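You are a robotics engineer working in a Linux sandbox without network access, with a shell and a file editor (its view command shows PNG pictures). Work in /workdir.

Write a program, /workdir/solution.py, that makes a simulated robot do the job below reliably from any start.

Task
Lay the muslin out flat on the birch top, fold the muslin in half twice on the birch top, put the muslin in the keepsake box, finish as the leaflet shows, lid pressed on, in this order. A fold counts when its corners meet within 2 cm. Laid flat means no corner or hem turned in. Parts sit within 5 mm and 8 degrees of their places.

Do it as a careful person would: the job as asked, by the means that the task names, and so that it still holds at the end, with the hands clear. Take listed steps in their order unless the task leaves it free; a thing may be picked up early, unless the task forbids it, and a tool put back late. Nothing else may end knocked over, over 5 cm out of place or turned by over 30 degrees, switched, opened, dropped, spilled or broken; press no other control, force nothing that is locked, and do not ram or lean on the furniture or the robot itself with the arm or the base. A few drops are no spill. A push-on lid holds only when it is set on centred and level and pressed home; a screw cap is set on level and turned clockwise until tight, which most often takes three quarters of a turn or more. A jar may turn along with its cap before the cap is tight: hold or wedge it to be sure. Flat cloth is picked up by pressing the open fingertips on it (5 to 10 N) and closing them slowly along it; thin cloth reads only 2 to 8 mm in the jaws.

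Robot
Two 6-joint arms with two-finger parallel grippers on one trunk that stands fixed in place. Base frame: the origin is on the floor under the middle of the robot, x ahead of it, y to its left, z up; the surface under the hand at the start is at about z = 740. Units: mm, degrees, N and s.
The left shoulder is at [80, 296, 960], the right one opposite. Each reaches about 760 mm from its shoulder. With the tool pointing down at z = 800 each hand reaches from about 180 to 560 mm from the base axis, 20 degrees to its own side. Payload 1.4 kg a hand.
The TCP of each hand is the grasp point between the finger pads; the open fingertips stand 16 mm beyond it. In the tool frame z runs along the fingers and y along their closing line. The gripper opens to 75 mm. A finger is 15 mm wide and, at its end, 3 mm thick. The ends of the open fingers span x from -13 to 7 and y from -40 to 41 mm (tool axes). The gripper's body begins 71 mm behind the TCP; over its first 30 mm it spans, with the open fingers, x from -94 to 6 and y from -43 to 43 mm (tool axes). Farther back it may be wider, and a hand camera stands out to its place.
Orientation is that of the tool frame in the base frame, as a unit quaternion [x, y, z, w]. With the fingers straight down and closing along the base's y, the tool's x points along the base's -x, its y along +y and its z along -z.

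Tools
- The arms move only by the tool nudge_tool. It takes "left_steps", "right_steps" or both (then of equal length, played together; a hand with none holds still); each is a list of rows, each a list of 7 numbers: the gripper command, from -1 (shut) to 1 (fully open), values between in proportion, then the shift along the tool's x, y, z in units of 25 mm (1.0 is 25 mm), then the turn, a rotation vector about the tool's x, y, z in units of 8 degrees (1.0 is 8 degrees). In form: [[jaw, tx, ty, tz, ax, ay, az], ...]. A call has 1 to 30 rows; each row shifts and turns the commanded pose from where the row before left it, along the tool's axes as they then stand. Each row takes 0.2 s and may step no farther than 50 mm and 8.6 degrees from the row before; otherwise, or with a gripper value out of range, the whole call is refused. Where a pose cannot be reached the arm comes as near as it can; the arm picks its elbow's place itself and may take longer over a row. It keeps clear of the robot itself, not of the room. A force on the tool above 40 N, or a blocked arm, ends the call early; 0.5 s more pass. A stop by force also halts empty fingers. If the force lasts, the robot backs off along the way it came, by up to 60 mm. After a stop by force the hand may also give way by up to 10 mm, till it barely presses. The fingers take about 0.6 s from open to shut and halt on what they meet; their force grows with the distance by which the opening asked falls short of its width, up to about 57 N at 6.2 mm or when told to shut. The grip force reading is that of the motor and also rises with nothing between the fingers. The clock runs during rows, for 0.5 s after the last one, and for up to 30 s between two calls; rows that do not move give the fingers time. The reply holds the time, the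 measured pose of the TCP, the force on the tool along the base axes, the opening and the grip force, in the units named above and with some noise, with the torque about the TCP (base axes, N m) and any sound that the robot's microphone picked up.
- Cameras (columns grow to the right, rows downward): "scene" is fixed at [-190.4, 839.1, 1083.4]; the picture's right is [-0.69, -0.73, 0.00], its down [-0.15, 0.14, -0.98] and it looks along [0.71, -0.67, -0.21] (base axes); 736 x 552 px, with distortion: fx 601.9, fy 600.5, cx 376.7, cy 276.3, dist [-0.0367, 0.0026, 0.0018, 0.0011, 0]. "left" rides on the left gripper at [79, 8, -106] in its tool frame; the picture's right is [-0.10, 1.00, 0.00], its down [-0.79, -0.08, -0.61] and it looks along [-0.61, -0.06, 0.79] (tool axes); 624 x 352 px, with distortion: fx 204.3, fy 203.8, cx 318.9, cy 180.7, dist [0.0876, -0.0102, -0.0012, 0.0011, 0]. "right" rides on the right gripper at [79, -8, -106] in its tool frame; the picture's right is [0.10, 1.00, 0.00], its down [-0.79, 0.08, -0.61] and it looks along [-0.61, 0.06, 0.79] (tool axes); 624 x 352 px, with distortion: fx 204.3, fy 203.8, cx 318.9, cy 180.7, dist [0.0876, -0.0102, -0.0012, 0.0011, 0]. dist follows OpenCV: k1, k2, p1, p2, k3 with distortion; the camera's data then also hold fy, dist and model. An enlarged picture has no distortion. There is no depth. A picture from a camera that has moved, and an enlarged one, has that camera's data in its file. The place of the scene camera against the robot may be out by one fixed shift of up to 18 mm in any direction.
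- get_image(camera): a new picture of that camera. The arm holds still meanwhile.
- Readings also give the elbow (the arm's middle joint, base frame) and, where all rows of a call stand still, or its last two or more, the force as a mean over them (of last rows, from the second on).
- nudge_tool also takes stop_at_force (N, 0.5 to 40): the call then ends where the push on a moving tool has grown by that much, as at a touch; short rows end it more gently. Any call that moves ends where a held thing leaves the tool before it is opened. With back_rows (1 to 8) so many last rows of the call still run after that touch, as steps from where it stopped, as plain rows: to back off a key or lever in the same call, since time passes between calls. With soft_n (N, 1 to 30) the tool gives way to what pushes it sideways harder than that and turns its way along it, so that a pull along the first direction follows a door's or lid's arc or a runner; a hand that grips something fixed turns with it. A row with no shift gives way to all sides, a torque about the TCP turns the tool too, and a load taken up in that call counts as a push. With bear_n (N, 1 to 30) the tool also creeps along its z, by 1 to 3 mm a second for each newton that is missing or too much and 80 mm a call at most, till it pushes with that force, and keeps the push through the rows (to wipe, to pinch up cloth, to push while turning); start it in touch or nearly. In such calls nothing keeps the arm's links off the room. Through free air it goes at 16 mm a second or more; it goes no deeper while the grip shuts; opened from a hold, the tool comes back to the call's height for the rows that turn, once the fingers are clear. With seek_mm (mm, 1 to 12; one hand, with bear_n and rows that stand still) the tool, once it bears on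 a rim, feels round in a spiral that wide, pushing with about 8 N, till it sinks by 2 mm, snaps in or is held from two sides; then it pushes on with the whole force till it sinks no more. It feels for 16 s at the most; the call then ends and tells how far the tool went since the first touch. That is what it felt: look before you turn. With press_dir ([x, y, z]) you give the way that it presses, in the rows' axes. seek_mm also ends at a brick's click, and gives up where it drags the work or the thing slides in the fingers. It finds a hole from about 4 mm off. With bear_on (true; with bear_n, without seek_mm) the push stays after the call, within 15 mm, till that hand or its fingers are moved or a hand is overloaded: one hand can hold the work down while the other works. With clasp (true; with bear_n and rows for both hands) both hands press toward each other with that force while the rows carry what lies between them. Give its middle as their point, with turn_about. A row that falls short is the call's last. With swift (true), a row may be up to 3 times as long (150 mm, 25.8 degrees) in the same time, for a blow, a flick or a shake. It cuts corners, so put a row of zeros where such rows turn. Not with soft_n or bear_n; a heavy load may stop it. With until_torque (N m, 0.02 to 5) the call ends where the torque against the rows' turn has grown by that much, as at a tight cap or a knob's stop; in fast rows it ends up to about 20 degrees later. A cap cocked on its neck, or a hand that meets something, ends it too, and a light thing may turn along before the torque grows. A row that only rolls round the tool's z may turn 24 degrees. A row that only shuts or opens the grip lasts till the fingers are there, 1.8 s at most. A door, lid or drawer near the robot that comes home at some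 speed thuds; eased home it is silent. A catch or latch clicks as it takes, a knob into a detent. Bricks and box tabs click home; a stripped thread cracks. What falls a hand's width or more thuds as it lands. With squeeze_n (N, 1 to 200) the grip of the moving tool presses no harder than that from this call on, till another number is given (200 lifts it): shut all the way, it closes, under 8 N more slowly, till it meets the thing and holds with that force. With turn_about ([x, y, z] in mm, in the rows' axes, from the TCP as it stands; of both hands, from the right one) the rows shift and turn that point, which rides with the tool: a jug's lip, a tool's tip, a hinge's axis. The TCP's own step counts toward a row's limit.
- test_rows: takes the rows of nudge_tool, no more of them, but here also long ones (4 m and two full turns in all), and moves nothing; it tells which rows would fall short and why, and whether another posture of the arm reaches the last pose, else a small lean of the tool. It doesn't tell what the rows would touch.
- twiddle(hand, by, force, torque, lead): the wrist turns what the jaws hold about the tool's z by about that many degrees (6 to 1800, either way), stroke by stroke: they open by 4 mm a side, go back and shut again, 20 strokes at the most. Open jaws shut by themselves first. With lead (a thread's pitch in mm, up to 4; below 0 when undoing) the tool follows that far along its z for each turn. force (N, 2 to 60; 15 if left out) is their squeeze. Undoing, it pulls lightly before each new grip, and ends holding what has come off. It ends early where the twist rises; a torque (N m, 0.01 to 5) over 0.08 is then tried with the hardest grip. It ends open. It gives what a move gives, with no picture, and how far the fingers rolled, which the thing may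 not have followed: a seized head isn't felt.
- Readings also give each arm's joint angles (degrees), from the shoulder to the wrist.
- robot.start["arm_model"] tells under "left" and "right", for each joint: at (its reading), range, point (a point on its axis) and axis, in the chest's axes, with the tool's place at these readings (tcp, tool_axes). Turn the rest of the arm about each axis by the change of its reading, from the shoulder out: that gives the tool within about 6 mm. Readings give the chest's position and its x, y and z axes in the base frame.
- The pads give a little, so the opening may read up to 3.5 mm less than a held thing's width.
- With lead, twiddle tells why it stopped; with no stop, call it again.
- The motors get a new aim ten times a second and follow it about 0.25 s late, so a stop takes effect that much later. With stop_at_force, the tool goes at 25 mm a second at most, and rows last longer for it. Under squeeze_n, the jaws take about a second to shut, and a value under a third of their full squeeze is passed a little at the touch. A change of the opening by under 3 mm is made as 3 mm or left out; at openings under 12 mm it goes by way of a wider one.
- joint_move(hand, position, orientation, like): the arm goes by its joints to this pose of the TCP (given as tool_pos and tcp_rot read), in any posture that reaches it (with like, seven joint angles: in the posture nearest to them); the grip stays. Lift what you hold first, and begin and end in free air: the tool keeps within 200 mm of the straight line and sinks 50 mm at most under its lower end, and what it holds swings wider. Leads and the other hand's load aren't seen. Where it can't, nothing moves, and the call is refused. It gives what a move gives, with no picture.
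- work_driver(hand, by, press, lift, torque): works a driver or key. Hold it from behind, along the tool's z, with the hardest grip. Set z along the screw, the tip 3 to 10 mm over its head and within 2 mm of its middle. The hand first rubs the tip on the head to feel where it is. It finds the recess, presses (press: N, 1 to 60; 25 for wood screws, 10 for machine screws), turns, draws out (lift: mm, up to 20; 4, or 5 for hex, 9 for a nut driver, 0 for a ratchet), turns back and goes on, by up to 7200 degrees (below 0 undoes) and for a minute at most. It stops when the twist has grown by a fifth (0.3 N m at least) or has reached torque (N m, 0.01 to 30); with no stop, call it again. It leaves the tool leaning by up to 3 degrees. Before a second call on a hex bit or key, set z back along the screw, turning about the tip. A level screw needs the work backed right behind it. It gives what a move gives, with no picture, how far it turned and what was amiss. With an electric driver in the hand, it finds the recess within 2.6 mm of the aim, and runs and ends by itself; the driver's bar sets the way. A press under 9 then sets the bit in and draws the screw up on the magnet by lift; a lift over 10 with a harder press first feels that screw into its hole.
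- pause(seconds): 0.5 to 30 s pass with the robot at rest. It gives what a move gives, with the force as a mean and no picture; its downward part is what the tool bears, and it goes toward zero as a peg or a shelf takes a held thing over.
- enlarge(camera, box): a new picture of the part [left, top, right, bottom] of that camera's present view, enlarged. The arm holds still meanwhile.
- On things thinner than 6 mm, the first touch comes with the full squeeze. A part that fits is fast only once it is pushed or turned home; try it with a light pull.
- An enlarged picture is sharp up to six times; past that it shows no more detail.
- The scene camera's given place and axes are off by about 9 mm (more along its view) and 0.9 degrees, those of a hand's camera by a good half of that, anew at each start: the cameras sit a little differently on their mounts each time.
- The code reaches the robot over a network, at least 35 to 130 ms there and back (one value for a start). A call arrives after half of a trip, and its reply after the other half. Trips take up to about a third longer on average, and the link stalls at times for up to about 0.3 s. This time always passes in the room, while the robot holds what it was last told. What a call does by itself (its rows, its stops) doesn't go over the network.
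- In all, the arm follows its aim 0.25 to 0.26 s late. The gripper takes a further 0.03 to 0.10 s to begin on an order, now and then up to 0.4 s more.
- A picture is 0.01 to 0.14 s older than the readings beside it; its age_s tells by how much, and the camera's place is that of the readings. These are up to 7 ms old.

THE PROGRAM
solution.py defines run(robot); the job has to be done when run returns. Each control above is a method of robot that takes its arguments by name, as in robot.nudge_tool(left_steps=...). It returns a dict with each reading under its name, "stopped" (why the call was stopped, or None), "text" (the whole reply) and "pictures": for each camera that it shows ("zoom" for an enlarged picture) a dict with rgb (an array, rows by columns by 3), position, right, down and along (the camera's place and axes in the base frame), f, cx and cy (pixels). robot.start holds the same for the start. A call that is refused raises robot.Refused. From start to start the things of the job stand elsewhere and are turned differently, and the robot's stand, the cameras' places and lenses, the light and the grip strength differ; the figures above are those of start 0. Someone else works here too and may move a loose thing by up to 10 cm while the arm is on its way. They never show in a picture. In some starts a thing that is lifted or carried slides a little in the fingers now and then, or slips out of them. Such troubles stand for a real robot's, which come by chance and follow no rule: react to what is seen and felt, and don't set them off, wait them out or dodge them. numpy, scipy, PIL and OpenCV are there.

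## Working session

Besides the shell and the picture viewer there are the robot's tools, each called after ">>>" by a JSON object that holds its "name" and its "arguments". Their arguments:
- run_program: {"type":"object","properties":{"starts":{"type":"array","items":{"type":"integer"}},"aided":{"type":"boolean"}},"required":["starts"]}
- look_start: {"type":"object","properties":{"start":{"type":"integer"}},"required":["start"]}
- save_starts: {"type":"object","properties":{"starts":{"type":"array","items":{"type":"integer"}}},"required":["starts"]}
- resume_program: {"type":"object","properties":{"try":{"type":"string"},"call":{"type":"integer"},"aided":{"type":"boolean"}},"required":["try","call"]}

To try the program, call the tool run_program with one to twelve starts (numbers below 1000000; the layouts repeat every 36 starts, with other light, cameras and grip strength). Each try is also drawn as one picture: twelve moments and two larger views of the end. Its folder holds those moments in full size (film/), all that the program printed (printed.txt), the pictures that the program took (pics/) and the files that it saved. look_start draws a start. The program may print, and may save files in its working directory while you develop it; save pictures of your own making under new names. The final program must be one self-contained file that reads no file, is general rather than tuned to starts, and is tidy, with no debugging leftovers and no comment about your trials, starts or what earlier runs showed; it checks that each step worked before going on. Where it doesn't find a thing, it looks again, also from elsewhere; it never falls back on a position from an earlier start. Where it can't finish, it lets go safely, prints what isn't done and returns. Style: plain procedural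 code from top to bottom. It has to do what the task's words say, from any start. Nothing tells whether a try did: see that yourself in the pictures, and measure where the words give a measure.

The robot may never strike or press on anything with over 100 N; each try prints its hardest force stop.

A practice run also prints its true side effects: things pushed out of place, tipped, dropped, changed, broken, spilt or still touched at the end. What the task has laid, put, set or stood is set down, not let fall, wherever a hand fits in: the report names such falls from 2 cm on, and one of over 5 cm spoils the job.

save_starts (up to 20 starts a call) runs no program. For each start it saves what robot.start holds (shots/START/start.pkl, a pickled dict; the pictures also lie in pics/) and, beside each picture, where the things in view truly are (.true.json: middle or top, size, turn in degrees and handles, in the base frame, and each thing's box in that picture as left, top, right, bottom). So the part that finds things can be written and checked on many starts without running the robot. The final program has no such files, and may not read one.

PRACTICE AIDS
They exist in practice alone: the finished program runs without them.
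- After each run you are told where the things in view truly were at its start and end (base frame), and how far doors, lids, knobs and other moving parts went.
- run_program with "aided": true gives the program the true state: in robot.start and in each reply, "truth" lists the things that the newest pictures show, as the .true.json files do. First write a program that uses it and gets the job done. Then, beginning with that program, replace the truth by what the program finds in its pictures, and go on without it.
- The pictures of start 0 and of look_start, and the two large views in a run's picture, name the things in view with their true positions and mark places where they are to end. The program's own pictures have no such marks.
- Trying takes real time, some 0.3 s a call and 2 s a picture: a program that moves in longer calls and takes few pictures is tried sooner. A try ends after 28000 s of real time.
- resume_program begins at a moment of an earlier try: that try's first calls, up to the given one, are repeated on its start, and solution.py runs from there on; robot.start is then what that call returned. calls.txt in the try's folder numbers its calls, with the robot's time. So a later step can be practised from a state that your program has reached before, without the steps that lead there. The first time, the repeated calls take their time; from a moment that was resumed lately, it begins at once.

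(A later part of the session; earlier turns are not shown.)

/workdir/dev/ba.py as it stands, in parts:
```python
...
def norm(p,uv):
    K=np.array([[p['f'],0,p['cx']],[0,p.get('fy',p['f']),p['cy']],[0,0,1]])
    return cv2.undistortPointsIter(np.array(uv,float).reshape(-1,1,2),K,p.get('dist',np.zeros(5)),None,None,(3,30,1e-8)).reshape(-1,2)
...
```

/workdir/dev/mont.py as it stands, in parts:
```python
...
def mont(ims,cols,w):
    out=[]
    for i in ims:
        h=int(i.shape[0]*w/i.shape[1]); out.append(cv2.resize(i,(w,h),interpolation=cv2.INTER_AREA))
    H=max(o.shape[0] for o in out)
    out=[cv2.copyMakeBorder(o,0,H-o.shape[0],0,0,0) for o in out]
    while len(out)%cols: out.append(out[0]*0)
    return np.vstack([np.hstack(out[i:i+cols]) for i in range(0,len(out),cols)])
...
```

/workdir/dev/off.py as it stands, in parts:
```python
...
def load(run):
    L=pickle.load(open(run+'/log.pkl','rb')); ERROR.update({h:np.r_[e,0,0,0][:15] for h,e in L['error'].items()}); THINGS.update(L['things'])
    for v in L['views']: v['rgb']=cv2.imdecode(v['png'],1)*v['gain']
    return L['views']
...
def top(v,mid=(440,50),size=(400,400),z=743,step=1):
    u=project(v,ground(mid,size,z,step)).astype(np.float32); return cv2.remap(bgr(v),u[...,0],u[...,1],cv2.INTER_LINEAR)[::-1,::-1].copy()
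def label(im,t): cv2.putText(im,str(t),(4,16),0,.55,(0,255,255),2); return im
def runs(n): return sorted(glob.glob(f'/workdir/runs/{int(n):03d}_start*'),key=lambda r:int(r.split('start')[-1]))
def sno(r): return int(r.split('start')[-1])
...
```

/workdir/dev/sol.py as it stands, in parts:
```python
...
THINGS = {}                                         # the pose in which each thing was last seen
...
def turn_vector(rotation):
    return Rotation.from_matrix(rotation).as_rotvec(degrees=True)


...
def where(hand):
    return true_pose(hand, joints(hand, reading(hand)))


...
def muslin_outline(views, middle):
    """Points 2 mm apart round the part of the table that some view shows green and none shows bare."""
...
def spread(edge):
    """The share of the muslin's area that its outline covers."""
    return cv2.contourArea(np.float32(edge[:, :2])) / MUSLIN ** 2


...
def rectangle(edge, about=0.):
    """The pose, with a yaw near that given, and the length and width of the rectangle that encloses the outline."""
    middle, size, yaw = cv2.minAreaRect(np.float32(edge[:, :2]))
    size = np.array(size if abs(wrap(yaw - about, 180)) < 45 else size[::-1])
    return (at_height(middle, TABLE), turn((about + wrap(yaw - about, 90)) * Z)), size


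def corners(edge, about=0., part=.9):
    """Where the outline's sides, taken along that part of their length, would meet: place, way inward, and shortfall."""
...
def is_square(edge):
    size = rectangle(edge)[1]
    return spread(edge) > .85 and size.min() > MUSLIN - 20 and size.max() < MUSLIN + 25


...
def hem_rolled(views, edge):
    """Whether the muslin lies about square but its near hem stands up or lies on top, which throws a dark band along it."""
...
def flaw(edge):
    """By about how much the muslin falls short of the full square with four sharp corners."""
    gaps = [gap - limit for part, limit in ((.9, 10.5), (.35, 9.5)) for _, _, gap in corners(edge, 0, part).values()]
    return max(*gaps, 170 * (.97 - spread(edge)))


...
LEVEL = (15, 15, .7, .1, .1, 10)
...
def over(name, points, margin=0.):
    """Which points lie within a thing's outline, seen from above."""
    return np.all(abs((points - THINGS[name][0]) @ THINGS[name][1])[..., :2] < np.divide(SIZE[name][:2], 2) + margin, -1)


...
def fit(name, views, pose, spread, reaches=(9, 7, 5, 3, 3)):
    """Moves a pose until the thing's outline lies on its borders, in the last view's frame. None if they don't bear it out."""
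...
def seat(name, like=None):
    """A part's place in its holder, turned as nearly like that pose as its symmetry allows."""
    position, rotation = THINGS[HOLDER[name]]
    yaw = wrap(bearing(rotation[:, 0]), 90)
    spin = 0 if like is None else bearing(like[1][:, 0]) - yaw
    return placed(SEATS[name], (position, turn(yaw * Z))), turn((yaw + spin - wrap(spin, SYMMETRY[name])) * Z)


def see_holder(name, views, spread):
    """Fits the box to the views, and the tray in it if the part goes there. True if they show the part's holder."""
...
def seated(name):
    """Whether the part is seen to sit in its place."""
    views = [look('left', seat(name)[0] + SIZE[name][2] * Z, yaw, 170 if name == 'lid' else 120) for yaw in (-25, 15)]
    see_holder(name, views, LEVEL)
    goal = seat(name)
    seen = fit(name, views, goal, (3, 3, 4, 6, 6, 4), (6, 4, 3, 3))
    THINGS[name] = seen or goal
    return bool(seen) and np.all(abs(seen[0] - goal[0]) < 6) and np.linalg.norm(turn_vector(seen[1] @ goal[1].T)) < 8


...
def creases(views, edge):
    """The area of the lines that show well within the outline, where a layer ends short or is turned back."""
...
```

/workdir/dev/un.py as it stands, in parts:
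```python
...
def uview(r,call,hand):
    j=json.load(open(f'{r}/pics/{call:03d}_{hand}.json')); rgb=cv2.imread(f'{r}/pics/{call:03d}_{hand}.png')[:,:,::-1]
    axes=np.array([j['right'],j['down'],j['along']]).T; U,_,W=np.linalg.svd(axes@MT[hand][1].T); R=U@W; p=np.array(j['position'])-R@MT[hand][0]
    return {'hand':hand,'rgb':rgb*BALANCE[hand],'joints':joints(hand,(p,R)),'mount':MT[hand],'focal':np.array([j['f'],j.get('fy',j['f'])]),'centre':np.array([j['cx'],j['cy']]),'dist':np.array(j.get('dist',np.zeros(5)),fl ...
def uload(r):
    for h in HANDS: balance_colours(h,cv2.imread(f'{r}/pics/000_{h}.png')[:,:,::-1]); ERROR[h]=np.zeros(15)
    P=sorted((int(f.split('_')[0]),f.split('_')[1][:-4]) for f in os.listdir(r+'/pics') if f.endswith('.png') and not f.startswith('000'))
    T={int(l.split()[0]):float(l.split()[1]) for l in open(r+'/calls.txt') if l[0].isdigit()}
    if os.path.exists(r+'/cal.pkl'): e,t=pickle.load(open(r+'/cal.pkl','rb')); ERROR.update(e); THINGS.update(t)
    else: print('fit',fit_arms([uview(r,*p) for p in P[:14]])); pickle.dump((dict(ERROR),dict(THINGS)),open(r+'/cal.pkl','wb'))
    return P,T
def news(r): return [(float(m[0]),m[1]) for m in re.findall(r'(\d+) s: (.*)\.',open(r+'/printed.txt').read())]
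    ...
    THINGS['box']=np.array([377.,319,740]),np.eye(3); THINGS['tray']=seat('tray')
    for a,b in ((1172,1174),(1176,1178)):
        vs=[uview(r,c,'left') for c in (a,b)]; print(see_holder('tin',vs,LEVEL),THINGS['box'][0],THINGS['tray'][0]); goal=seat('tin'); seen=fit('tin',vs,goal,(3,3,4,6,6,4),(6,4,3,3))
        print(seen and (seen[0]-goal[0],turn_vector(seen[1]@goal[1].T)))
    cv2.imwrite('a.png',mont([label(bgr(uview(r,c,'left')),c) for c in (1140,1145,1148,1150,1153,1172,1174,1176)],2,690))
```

```bash
cd /workdir/dev; python - <<'E'
s=open('un.py').read()
s=s.replace("T={int(l.split()[0]):float(l.split()[1]) for l in open(r+'/calls.txt') if l[0].isdigit()}","T=[float(l.split()[1]) for l in open(r+'/calls.txt') if 'get_image' in l]; assert len(T)==len(P)")
s=s.replace("((1172,1174),(1176,1178))","((1237,1239),(1241,1243))").replace("(1140,1145,1148,1150,1153,1172,1174,1176)","(1205,1210,1213,1215,1218,1237,1239,1241)")
open('un.py','w').write(s)
E
python un.py; cp a.png b.png; cat > un2.py <<'E'
from un import *
ims=[]
for r in runs(132):
    P,T=uload(r); T=np.array(T); N=news(r); last={}
    for t,what in N: last[what]=t
    if 'the muslin is in the box' not in last: continue
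    row=[]
    for what,size in (('the muslin lies flat',340),('the muslin is folded once',340),('the muslin is folded twice',200),('the muslin is in the box',200)):
        i=np.nonzero(T<=last[what]+.6)[0][-1]; vs=[uview(r,*p) for p in P[i-1:i+1]]
        edge=muslin_outline(vs,np.array({340:[400,90,740],200:[400,400,740]}[size])); mid=edge.mean(0); z=743 if size==340 else 749
        a,b=(top(v,mid,(size,size),z,size/340) for v in vs)
        im=np.where(((a.max(2)>70)&((np.arange(a.shape[1])[None]<170)|(b.max(2)<70)))[...,None],a,b).copy() if size==340 else b
        im=np.clip((im[:340,:340].astype(float)-40)*1.3,0,255).astype(np.uint8)
        sz=rectangle(edge)[1]; label(im,f'{sno(r)} {sz[0]:.0f}x{sz[1]:.0f} a{spread(edge):.2f} c{creases(vs,edge)}'); ims.append(im)
        print(sno(r),what,sz,round(spread(edge),2),creases(vs,edge),[round(g) for _,_,g in corners(edge).values()])
cv2.imwrite('a.png',mont(ims[:24],4,340)); cv2.imwrite('c.png',mont(ims[24:],4,340))
E
python un2.py
```

```text
[  80.1    8.6 -106.7] [-0.1 -0.8 -0.6  1.  -0.1 -0.1 -0.  -0.6  0.8]
[  79.3    9.  -106.6] [-0.1 -0.8 -0.6  1.  -0.1 -0.1 -0.  -0.6  0.8]
[  78.6    7.5 -105.9] [-0.1 -0.8 -0.6  1.  -0.1 -0.1 -0.  -0.6  0.8]
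[374.5 317.4 739.8] 157
True [376.4 323.1 740.1] [448.7 324.  775.8]
(array([ 5. , -3.4,  4.5]), array([-5.7, -8.7, -0. ]))
True [376.3 323.4 740.2] [448.6 324.3 775.5]
(array([ 5.1, -2.7,  4.4]), array([-4.8, -8.3, -0. ]))
fit 0.1504810626305277
fit 0.10586235498110359
157 the muslin lies flat [274.7 278.1] 1.0 422 [5, 7, 6, -2]
157 the muslin is folded once [139.  280.2] 0.52 0 [1, 4, 5, 1]
157 the muslin is folded twice [141.7 139.8] 0.26 0 [2, 2, 3, 1]
157 the muslin is in the box [147.4 145.4] 0.26 740 [2, 8, 4, -5]
fit 0.15576165944143783
160 the muslin lies flat [274.4 276. ] 1.0 363 [6, 8, 6, 5]
160 the muslin is folded once [139.5 280.5] 0.52 34 [3, 2, 9, 6]
160 the muslin is folded twice [141.8 142.9] 0.26 0 [1, 6, 3, 3]
160 the muslin is in the box [147.9 155.9] 0.27 1807 [1, 8, 14, -4]
162 the muslin lies flat [275.8 279.1] 1.02 258 [5, 9, 6, 3]
162 the muslin is folded once [138.5 279.5] 0.51 0 [2, 3, 6, 1]
162 the muslin is folded twice [143.8 141.7] 0.26 281 [3, 6, 3, 3]
162 the muslin is in the box [144.6 146.2] 0.26 1035 [0, 6, -1, 0]
fit 0.1343388589916326
163 the muslin lies flat [271.5 276. ] 0.98 501 [5, 4, 6, 6]
163 the muslin is folded once [136.3 278.9] 0.5 58 [2, 4, 5, 5]
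163 the muslin is folded twice [142.  137.4] 0.25 59 [2, 2, 2, 3]
163 the muslin is in the box [150.8 146.3] 0.26 575 [1, 7, 5, 9]
fit 0.14476731174434118
165 the muslin lies flat [276.2 277.7] 1.0 632 [1, 4, 8, 4]
165 the muslin is folded once [138. 279.] 0.51 11 [2, 3, 7, 1]
165 the muslin is folded twice [143.4 140.7] 0.26 13 [1, 5, 0, 7]
165 the muslin is in the box [150.  150.1] 0.27 1174 [-2, 10, 6, 5]
fit 0.1126704025230938
167 the muslin lies flat [272.3 275.5] 0.99 225 [1, 8, 2, 3]
167 the muslin is folded once [138.4 277.9] 0.5 0 [4, 4, 4, 3]
167 the muslin is folded twice [142.9 138.5] 0.25 302 [2, 9, 3, 1]
167 the muslin is in the box [147.2 143. ] 0.26 869 [5, 5, 2, -3]
fit 0.09135321902329482
169 the muslin lies flat [276.7 278.4] 1.02 537 [2, 17, 9, 2]
169 the muslin is folded once [139.7 279.7] 0.52 4 [1, 4, 7, 1]
169 the muslin is folded twice [141.4 138.8] 0.26 9 [2, 2, 2, 5]
169 the muslin is in the box [144.3 146.7] 0.26 2014 [1, 8, 0, -2]
fit 0.1453160193619118
170 the muslin lies flat [274.5 276. ] 1.01 130 [8, 7, 2, 3]
170 the muslin is folded once [138. 279.] 0.52 3 [5, 3, 2, 2]
170 the muslin is folded twice [143.  137.9] 0.26 6 [3, 0, 0, 3]
170 the muslin is in the box [149.5 154.7] 0.27 1241 [6, 9, 3, 4]
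fit 0.14115936718074323
172 the muslin lies flat [273.1 280.8] 0.99 68 [1, 8, 0, 5]
172 the muslin is folded once [139.8 279.7] 0.51 0 [2, 3, 1, 1]
172 the muslin is folded twice [142.4 139.6] 0.26 32 [3, 3, 2, 5]
172 the muslin is in the box [149.6 144.5] 0.28 653 [7, 4, -2, -1]
fit 0.11499267892811763
173 the muslin lies flat [274.3 276.9] 1.0 91 [6, 2, 2, 12]
173 the muslin is folded once [139.7 279.7] 0.51 66 [2, 2, 5, 3]
173 the muslin is folded twice [141.4 140. ] 0.26 45 [2, 1, 2, 3]
173 the muslin is in the box [148.7 148. ] 0.24 1079 [8, 9, -2, 5]
fit 0.10217010947459637
175 the muslin lies flat [271.6 277.2] 1.0 978 [3, 2, 7, 7]
175 the muslin is folded once [136.8 280. ] 0.5 0 [3, 3, 3, 6]
175 the muslin is folded twice [143.2 142.9] 0.26 492 [2, 10, 6, 1]
175 the muslin is in the box [146.7 142.4] 0.26 855 [6, 5, 3, 0]
```

View /workdir/dev/b.png

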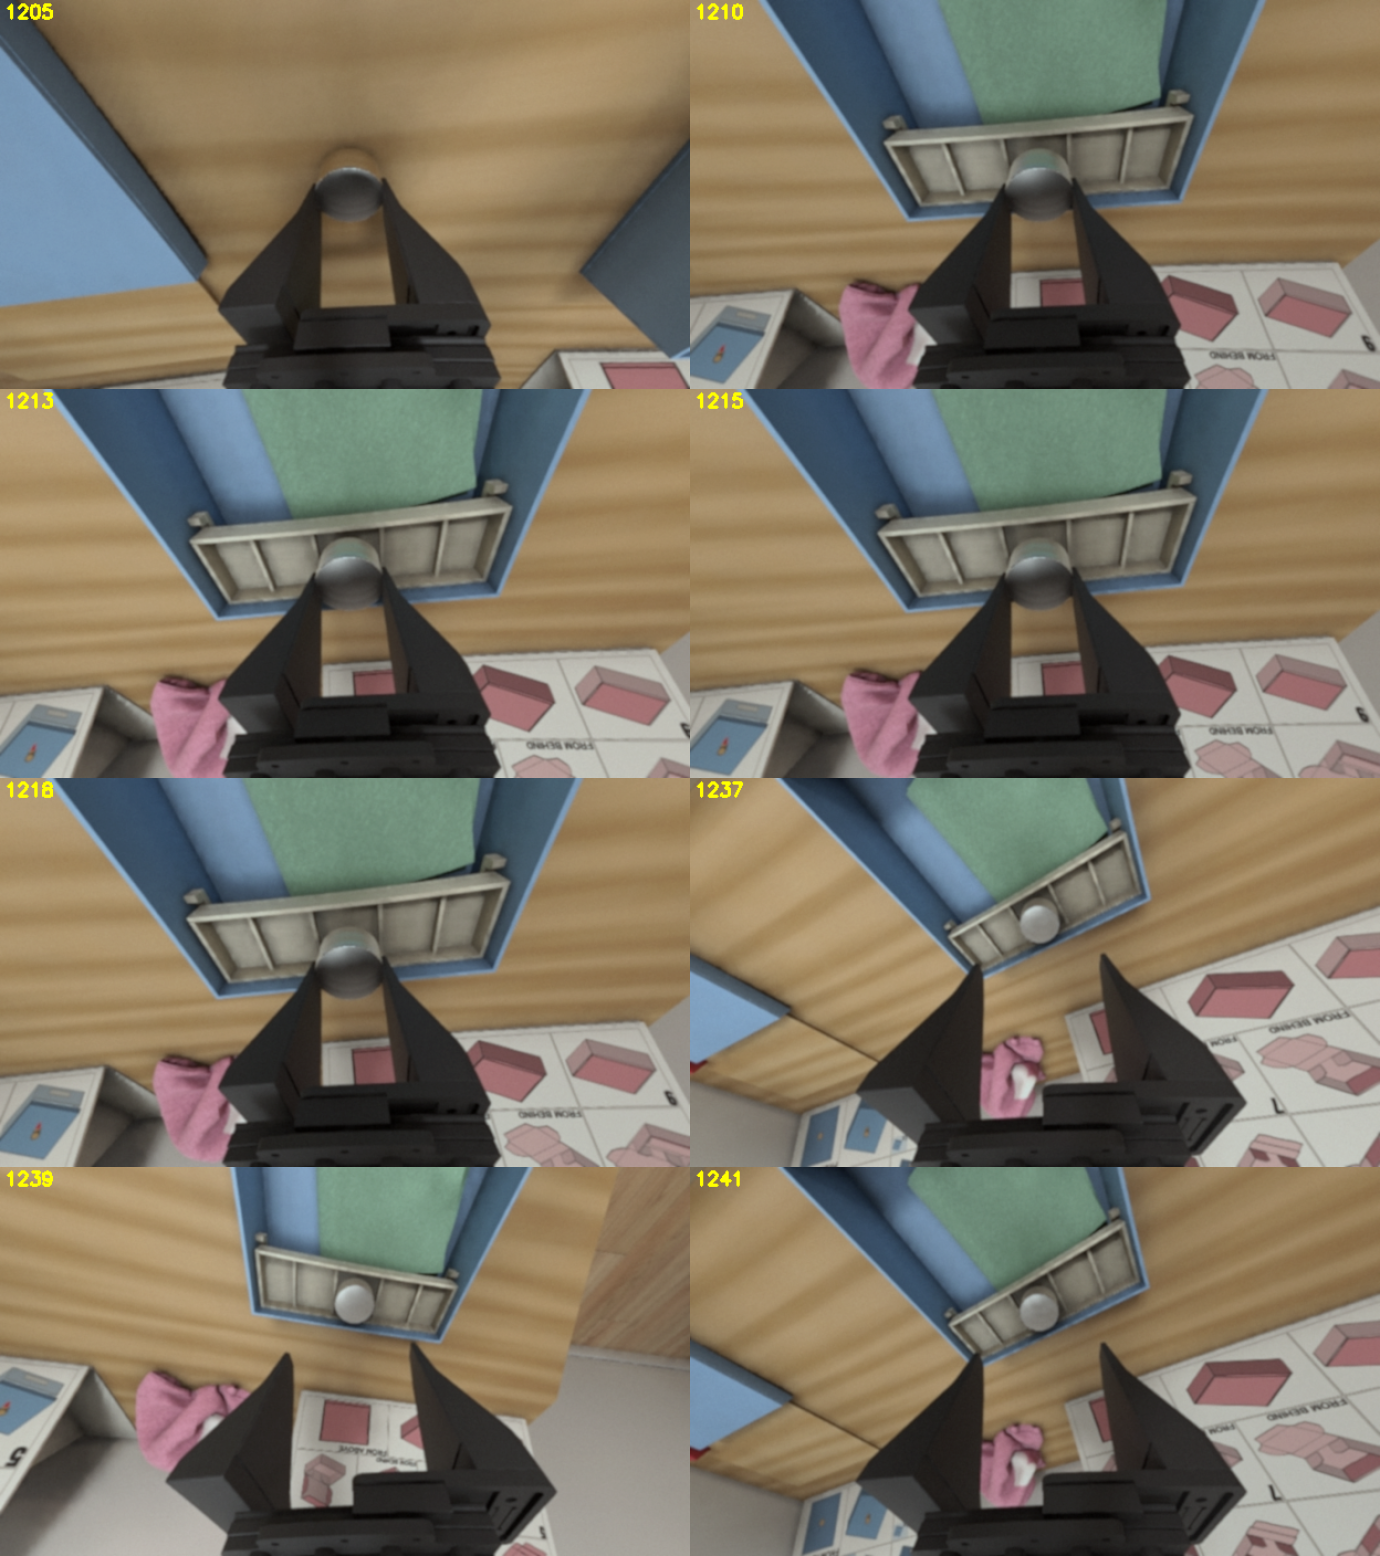

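View /workdir/dev/a.png

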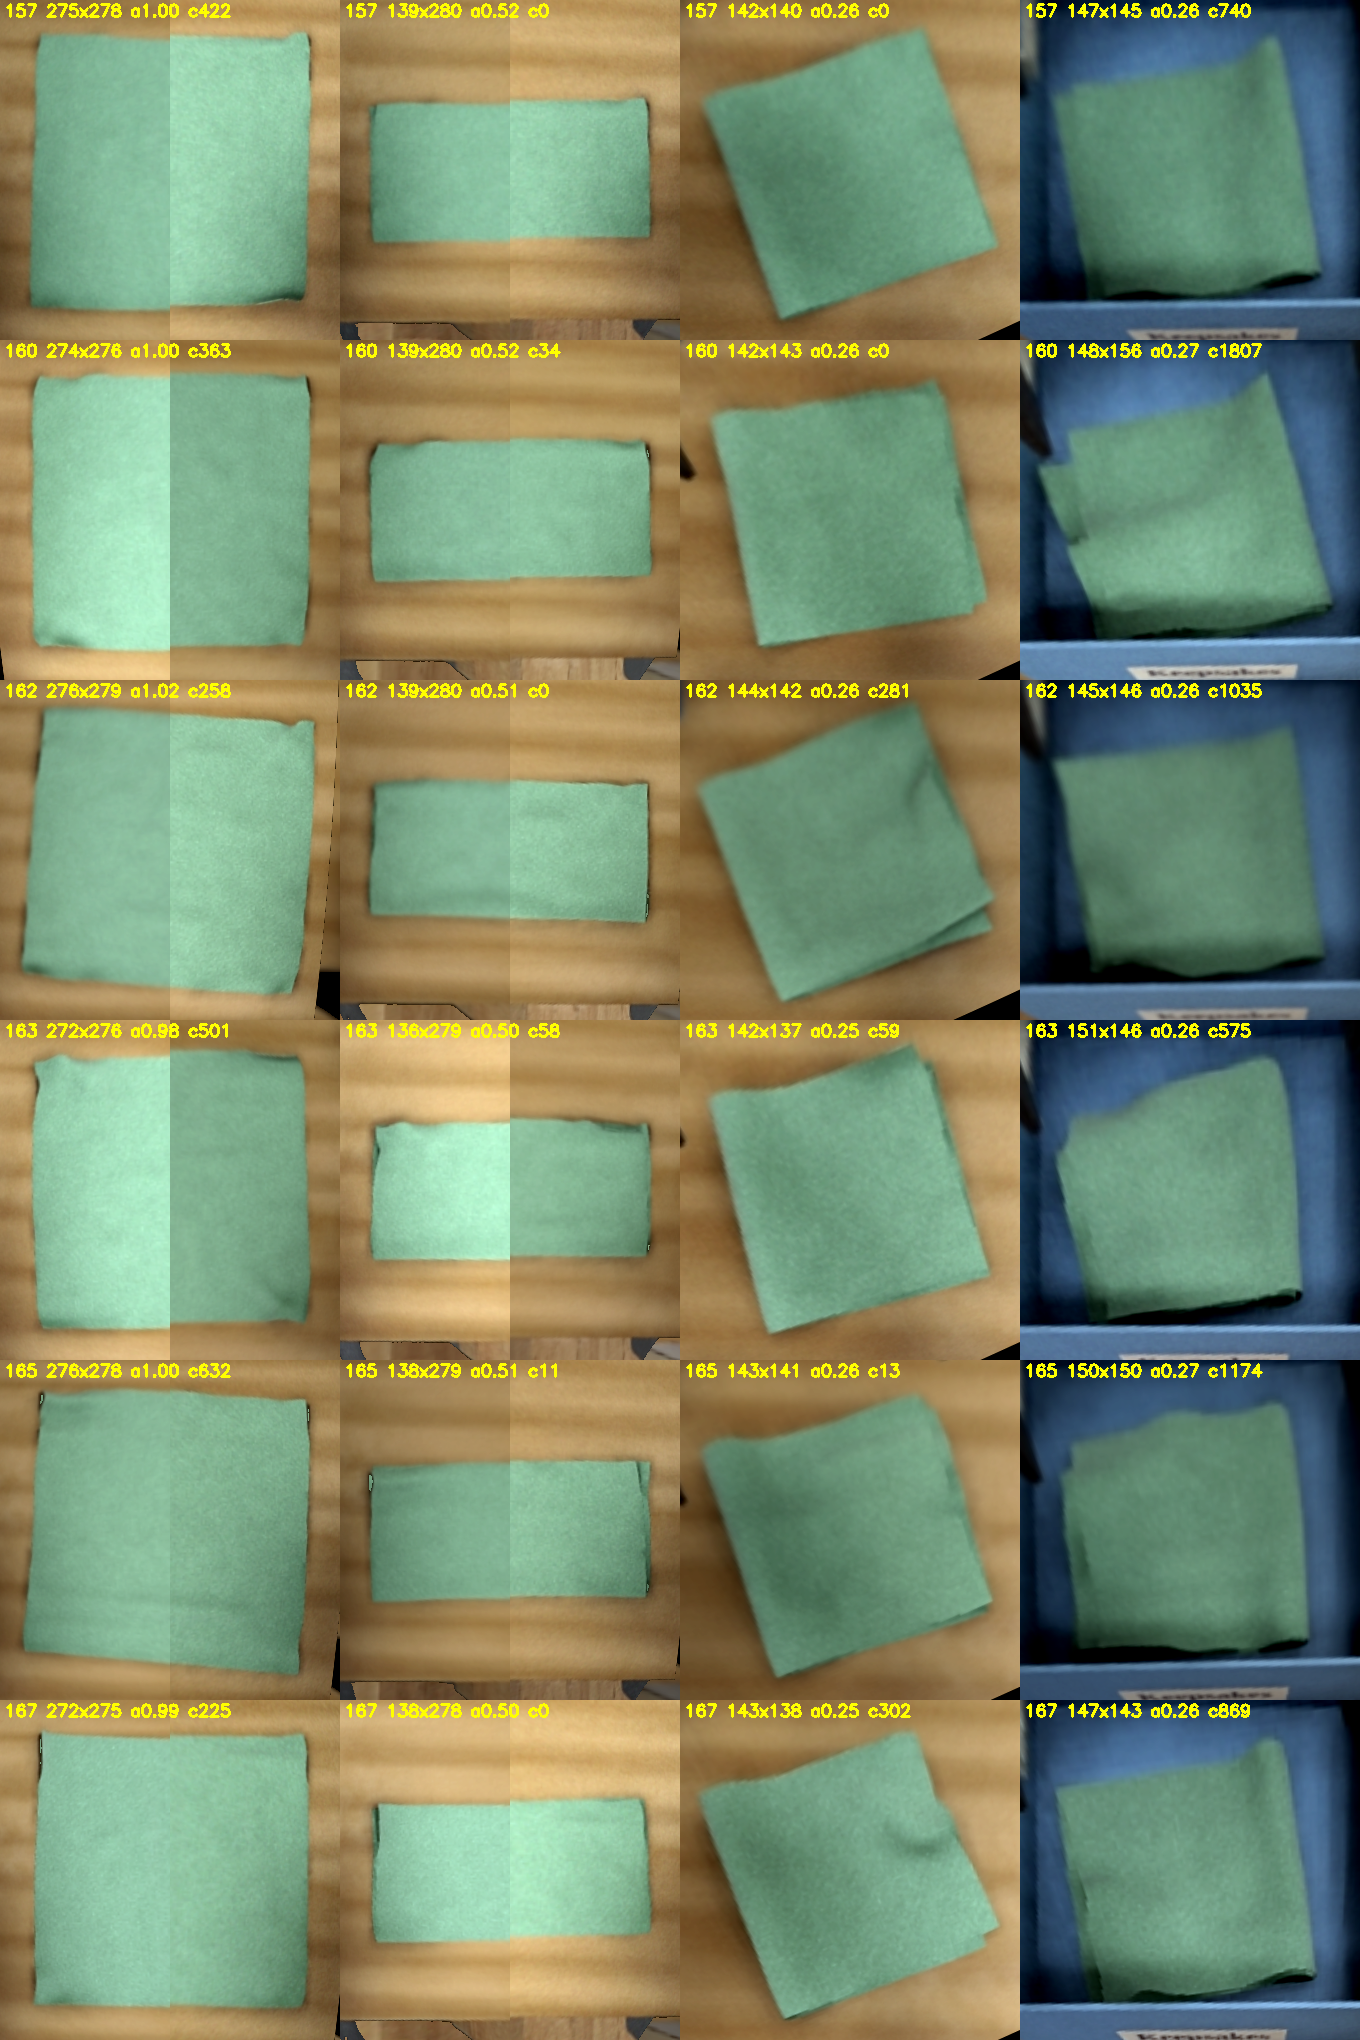

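View /workdir/dev/c.png

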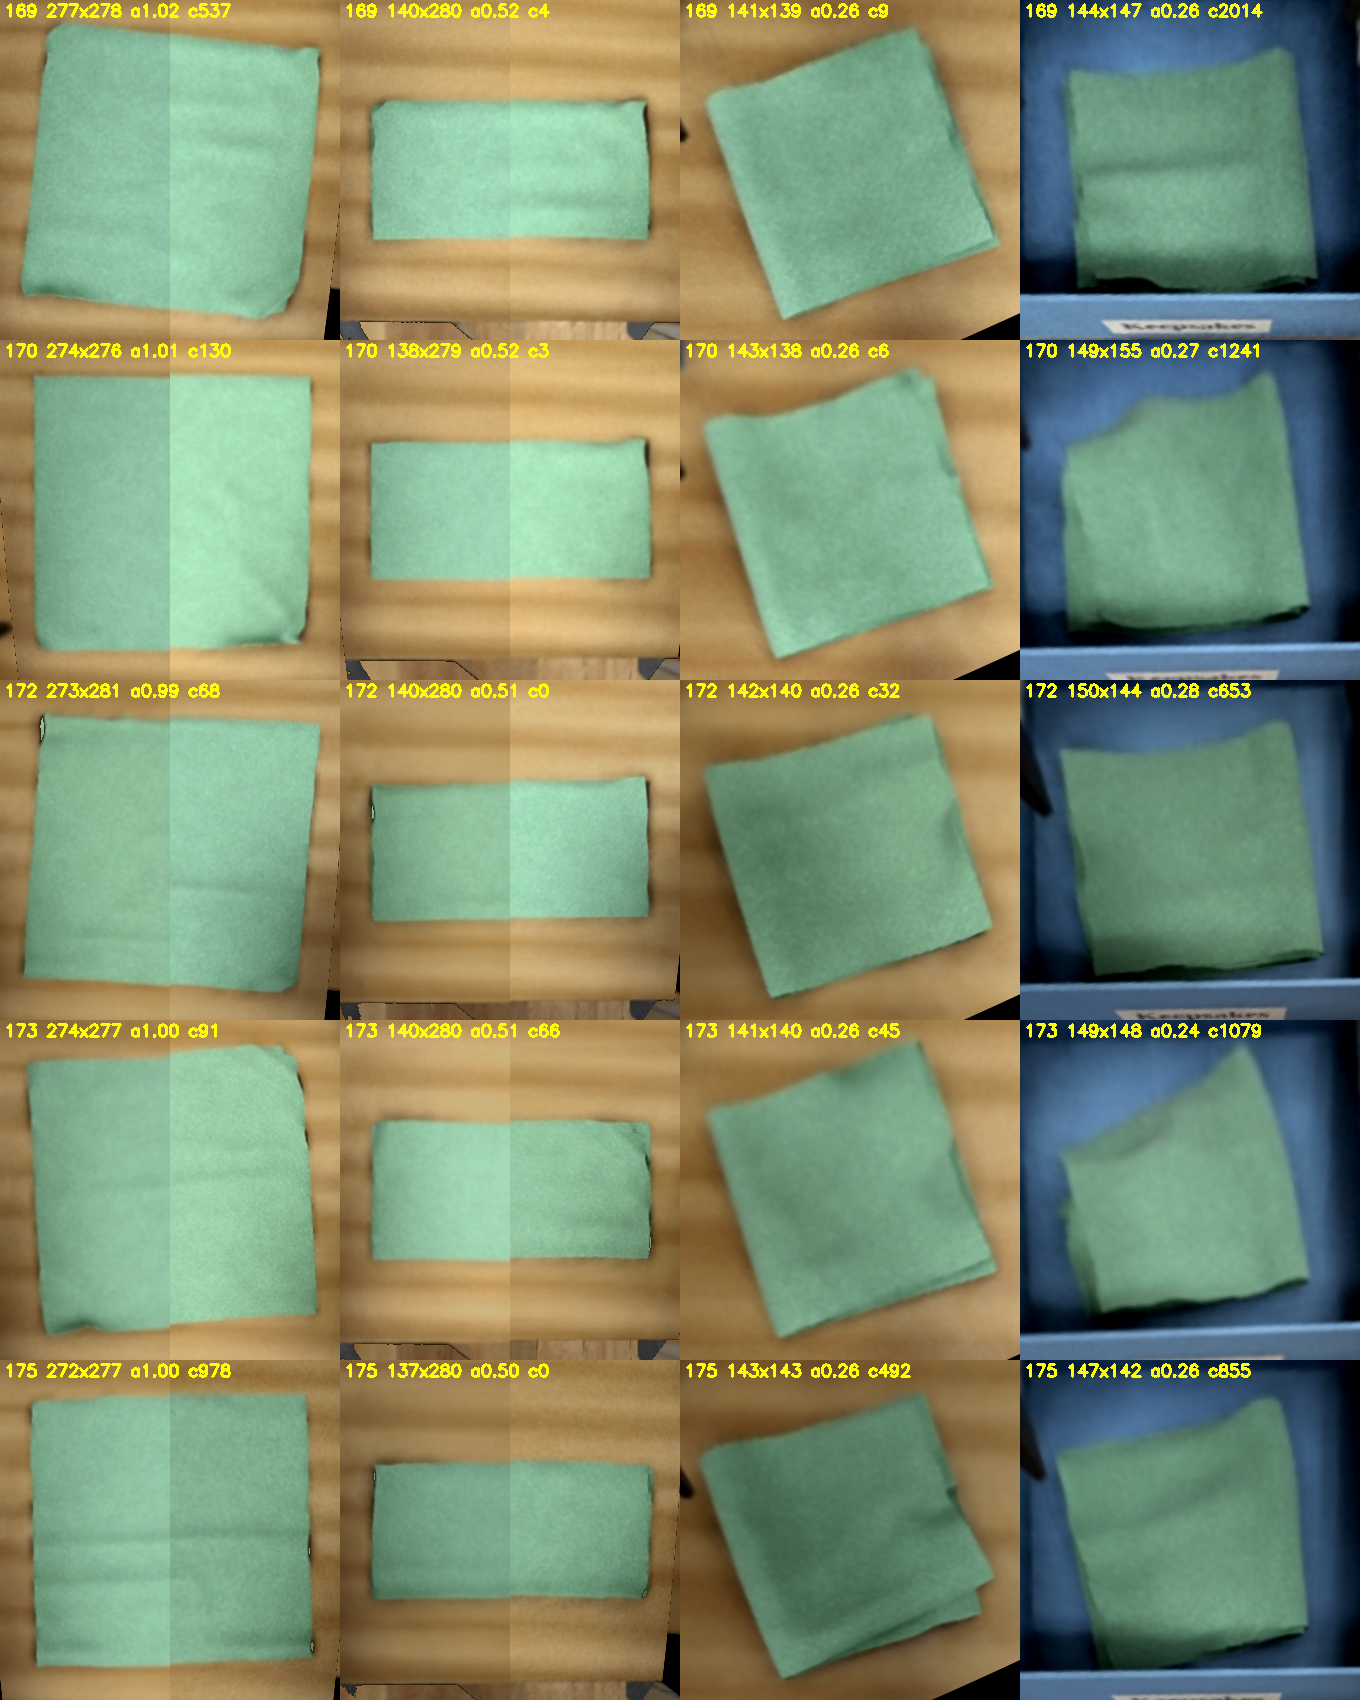

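```bash
cd /workdir/dev; cat > un3.py <<'E'
from un import *
s=int(sys.argv[1]); r=f'../runs/132_start{s}'; P,T=uload(r); ims=[]; k=0
for a,b in zip(P,P[1:]):
    if a[1]=='left' and b[1]=='right' and b[0]-a[0]<=2 and a[0]>100:
        vs=[uview(r,*a),uview(r,*b)]; mid=np.array([410,90,740.]); edge=muslin_outline(vs,mid)
        A,B=(top(v,mid,(440,440),743,2) for v in vs)
        im=np.where(((A.max(2)>70)&((np.arange(221)[None]<110)|(B.max(2)<70)))[...,None],A,B).copy(); im=np.clip((im.astype(float)-40)*1.3,0,255).astype(np.uint8)
        sq=is_square(edge); label(im,f'{k} {spread(edge):.2f} n{a[0]}'+(f' f{flaw(edge):.0f}' if sq else '')+(' R' if hem_rolled(vs,edge) else '')); ims.append(im); k+=1
cv2.imwrite('a.png',mont(ims,8,200))
E
python un3.py 154
```

```text
(no output)
```

View /workdir/dev/a.png

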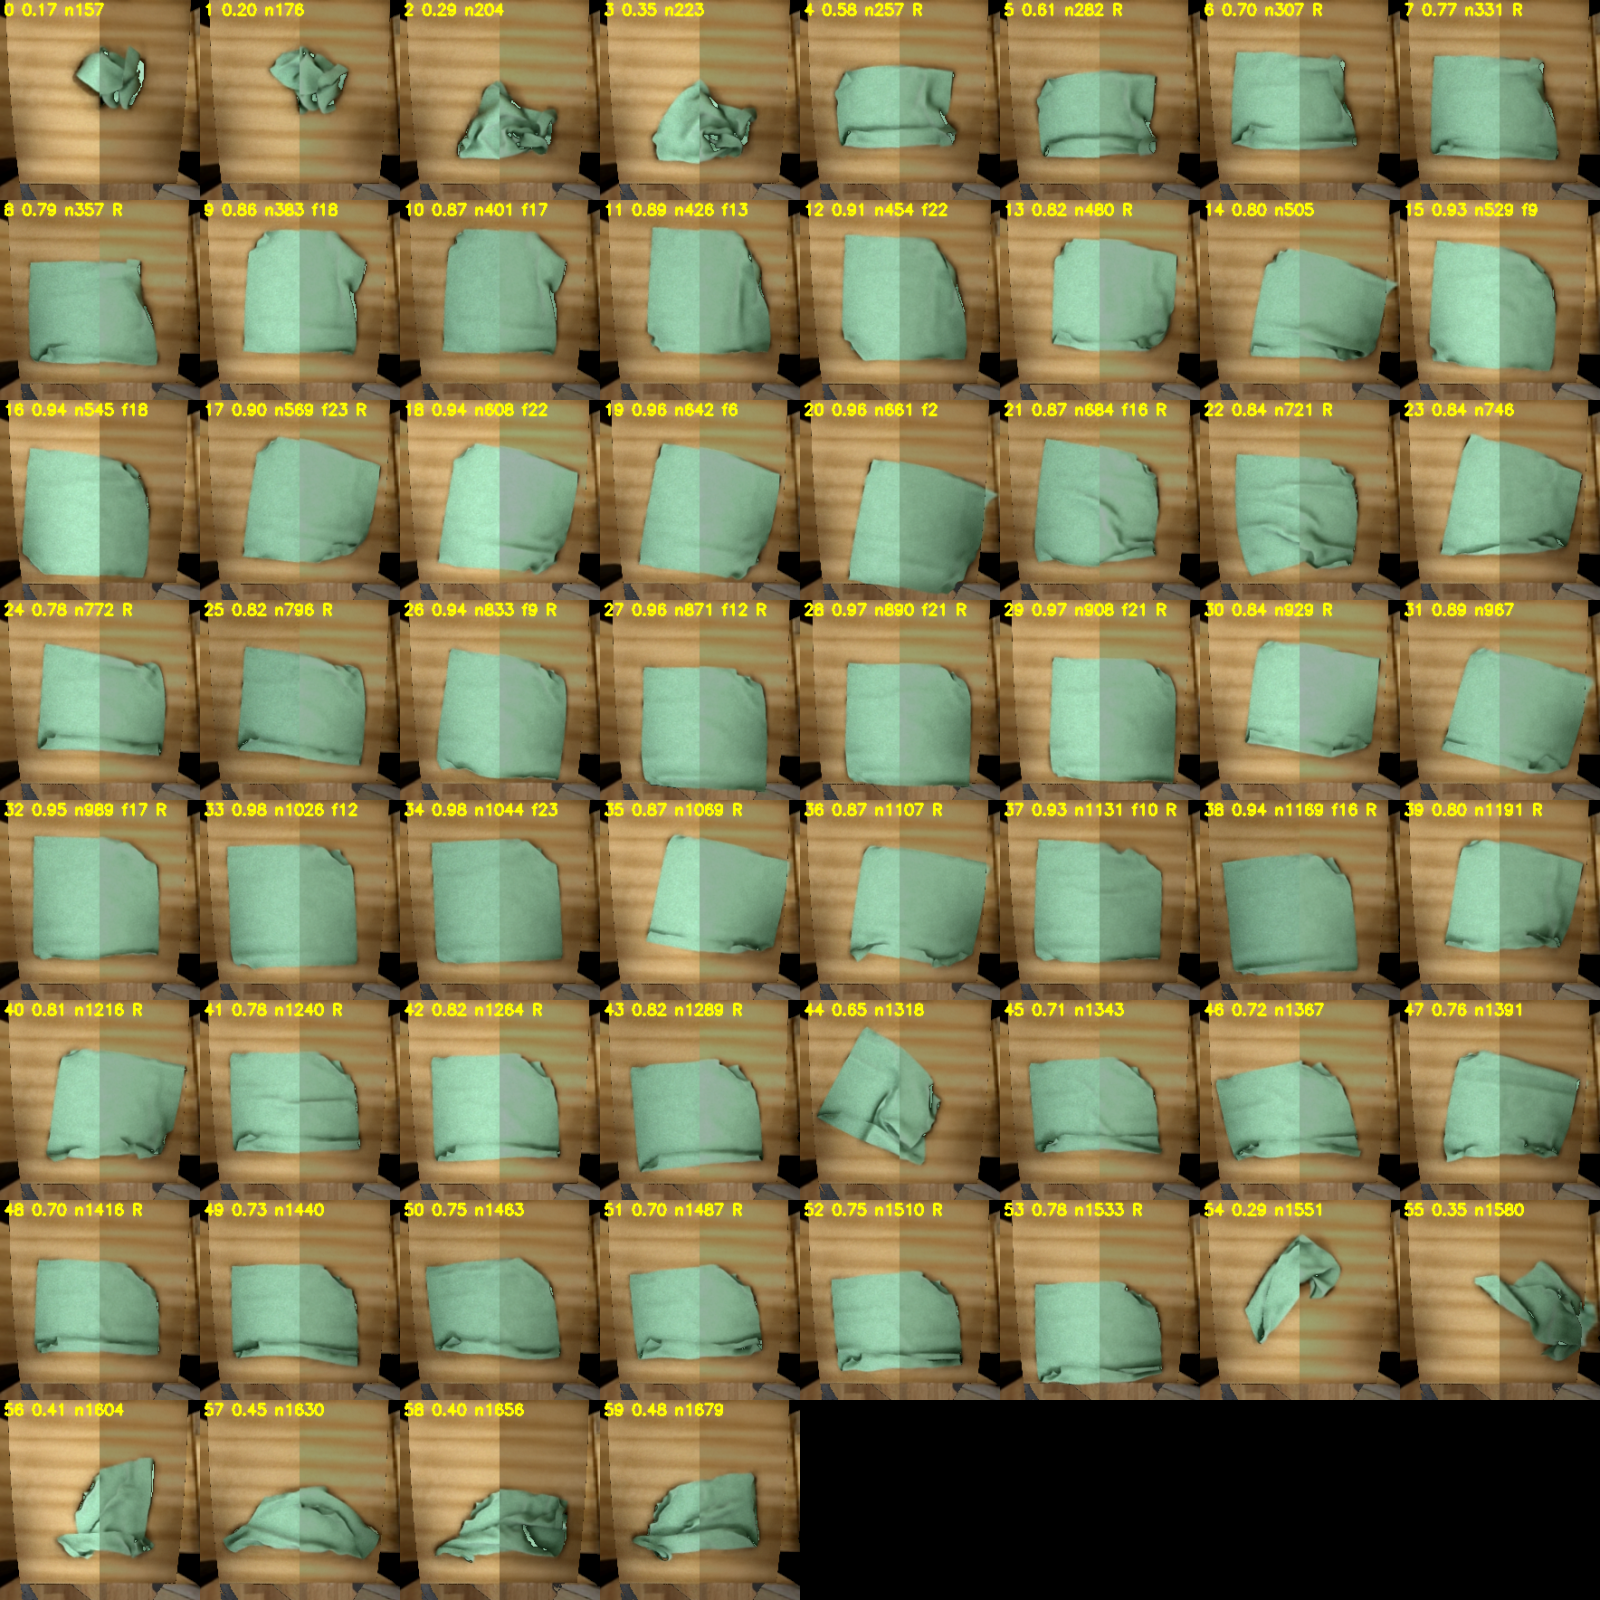

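```bash
cd /workdir/dev; cat > un4.py <<'E'
from un import *
def rep(tag,name,vs):
    see_holder(name,vs,LEVEL); goal=seat(name); out=[]
    for sp in ((3,3,4,6,6,4),(3,3,4,2.5,2.5,4)):
        seen=fit(name,vs,goal,sp,(6,4,3,3)); out.append(seen and f'{seen[0]-goal[0]} {np.linalg.norm(turn_vector(seen[1]@goal[1].T)):.1f}')
    print(name,tag,*out,sep='   ')
for r in runs(132):
    P,T=uload(r); T=np.array(T); THINGS['box']=THINGS['box'][0]+[3,3,0],np.eye(3)
    for t,what in news(r):
        if 'in its place' in what:
            name=what.split()[1]; i=np.nonzero(T<=t+.6)[0][-1]; vs=[uview(r,*p) for p in P[i-1:i+1]]
            THINGS['box']=fit('box',vs,THINGS['box'],LEVEL,(20,14,9,5,3)) or THINGS['box']
            rep(sno(r),name,vs)
    if sno(r)==162:
        for a,b in ((1237,1239),(1241,1243)): rep('162!','tin',[uview(r,c,'left') for c in (a,b)])
for n in (130,131):
  for r in runs(n):
    V=load(r); O=[v for v in V if 'seated' in v['tag']]
    for a,b in zip(O[::2],O[1::2]):
        THINGS.update(a['things']); tr=b['truth']
        if over('box',THINGS['tin'][0]) and not over('box',THINGS['brick'][0]): rep(f'{sno(r)}a','tin',[a,b])
E
python un4.py | sort -s -k1,1
```

```text
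brick   157   [-1.7 -0.8  0.5] 0.7   [-1.7 -0.9  0.5] 0.3
brick   160   [-0.8 -0.6  1.1] 1.8   [-0.8 -0.6  1.1] 1.8
brick   163   [-1.6 -1.3  0.2] 1.2   [-1.6 -1.6  0.2] 0.4
brick   165   [-1.1 -1.   0.5] 1.4   [-1.  -1.2  0.6] 0.5
brick   167   [-1.8 -1.2  0.2] 0.8   [-1.7 -1.4  0.2] 0.3
brick   169   [-1.8 -1.   0.6] 1.3   [-1.8 -1.3  0.5] 0.4
brick   170   [-1.8 -1.   1. ] 0.6   [-1.9 -1.1  1.1] 0.3
brick   172   [-1.6 -1.1  0.5] 1.2   [-1.6 -1.4  0.5] 0.4
brick   173   [ 0.6 -0.8  2.9] 4.4   [0.4 0.3 2.9] 1.9
brick   175   [ 0.5 -0.9  1.3] 1.6   [ 0.7 -1.1  1.4] 0.7
lid   157   [ 0.9  0.7 -3.7] 0.7   [ 0.9  0.7 -3.7] 0.7
lid   160   [ 1.1  0.8 -3.6] 0.7   [ 1.1  0.8 -3.6] 0.7
lid   163   [ 0.6  1.  -3.9] 1.0   [ 0.6  1.  -3.9] 1.0
lid   165   [ 1.1  0.7 -3.7] 0.6   [ 1.1  0.7 -3.7] 0.6
lid   167   [ 0.8  0.8 -4.1] 0.7   [ 0.8  0.8 -4.1] 0.7
lid   169   [ 1.8  0.5 -3.7] 0.6   [ 1.8  0.5 -3.7] 0.6
lid   170   [ 1.7  0.5 -3.7] 0.6   [ 1.7  0.5 -3.7] 0.5
lid   172   [ 1.8  0.6 -3.8] 0.9   [ 1.8  0.6 -3.8] 0.8
lid   173   [-0.7  1.2 -3.9] 0.5   [-0.7  1.2 -4. ] 0.5
lid   175   [ 1.8  0.5 -4. ] 0.6   [ 1.8  0.5 -4. ] 0.6
tin   157   [-0.4 -0.3  0.1] 1.9   [-0.4 -0.6  0.1] 1.1
tin   160   [ 1.2 -1.   0.9] 2.0   [ 1.4 -0.7  0.9] 1.1
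tin   162!   [ 5.  -3.4  4.5] 10.4   [ 3.  -1.6  3.5] 3.6
tin   162!   [ 5.1 -2.7  4.4] 9.6   [ 3.3 -1.4  3.5] 3.5
tin   163   [-0.6  0.4  0.4] 1.4   [-0.4  0.5  0.4] 0.9
tin   165   [ 2.5 -1.5  1.6] 1.4   [ 2.7 -1.2  1.5] 0.5
tin   167   [-1.7  1.2  0.3] 1.8   [-1.4  1.3  0.3] 1.2
tin   169   [ 1.6 -2.3  1.6] 3.4   [ 1.7 -1.5  1.5] 1.4
tin   170   [ 1.6 -1.9  1.4] 1.3   [ 1.7 -1.5  1.4] 0.5
tin   172   [ 1.8 -2.7  0.9] 2.4   [ 2.1 -2.3  0.8] 1.1
tin   173   [-0.6  0.8  0.5] 1.5   [-0.7  0.5  0.4] 0.9
tin   175   [ 3.2 -1.7  2.7] 4.6   [ 3.6 -0.7  2.5] 1.8
tin   72a   [1.3 0.4 1. ] 0.9   [1.4 0.5 1. ] 0.6
tin   74a   [ 1.7 -1.3  0.6] 1.2   [ 1.9 -1.1  0.6] 0.6
tin   76a   [ 0.1 -0.5 -0.2] 1.6   [ 0.3 -0.3 -0.2] 1.0
tin   79a   [-1.2  2.7 -0.9] 0.7   [-1.3  2.7 -0.9] 0.4
tin   81a   [ 3.7 -0.1  1.7] 1.0   [ 3.8 -0.2  1.7] 0.7
tin   81a   [ 4.  -0.1  1.6] 1.1   [ 4.1 -0.2  1.6] 0.7
tin   87a   [0.5 0.4 0. ] 1.7   [ 0.7  0.2 -0. ] 1.1
tin   89a   [ 1.1 -0.7  0.8] 1.1   [ 1.3 -0.5  0.8] 0.4
tin   92a   [ 4.1 -4.6  4. ] 9.1   [ 3.6 -2.3  3.3] 3.3
tin   92a   [ 3.9 -4.3  4. ] 8.6   [ 3.7 -2.3  3.3] 3.3
tin   94a   [0.6 2.3 0.9] 2.1   [0.8 1.9 0.8] 1.2
tin   96a   [0.9 0.9 0.3] 1.4   [1.1 0.8 0.2] 0.8
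tin   99a   [ 2.1 -1.3  1.1] 2.6   [ 2.2 -0.7  1. ] 1.0
tin   111a   [-1.2  0.5 -0.3] 1.2   [-1.2  0.3 -0.4] 0.7
tin   114a   [ 3.  -2.2  1.8] 3.1   [ 2.9 -1.5  1.7] 1.2
tin   116a   [-0.   0.6  0. ] 1.5   [ 0.3  0.6 -0.1] 0.9
tin   122a   [ 0.7 -0.   0.1] 1.2   [0.9 0.1 0.1] 0.8
tin   138a   [3.  2.8 0.9] 1.9   [3.3 2.7 0.8] 1.1
tin   141a   [ 1.2 -0.5  0.4] 1.7   [ 1.5 -0.5  0.4] 1.0
tin   143a   [ 2.5 -2.6  2.2] 3.2   [ 2.6 -1.9  2.2] 1.3
tray   157   [-0.4  1.  -1.1] 0.3   [-0.4  1.  -1.1] 0.2
tray   160   [ 0.7 -0.7 -0.5] 0.3   [ 0.7 -0.7 -0.4] 0.3
tray   162   [ 1.9  1.3 -0.2] 0.9   [ 1.8  1.4 -0.3] 0.9
tray   163   [ 0.2  1.8 -1.1] 0.3   [ 0.2  1.8 -1.1] 0.3
tray   165   [-0.5  1.8 -0.4] 0.1   [-0.5  1.8 -0.4] 0.1
tray   167   [-0.7  1.4 -0.7] 0.2   [-0.7  1.4 -0.7] 0.2
tray   169   [-0.5  0.9 -0.6] 0.2   [-0.5  0.9 -0.5] 0.1
tray   170   [-0.1  1.7 -0.3] 0.2   [-0.1  1.7 -0.3] 0.2
tray   172   [-0.4  1.4 -1.1] 0.4   [-0.4  1.4 -1. ] 0.3
tray   173   [-0.2 -0.2 -0.3] 0.6   [-0.3 -0.2 -0.4] 0.5
tray   175   [ 1.8  0.8 -0.8] 0.9   [ 1.8  0.8 -0.7] 0.9
```

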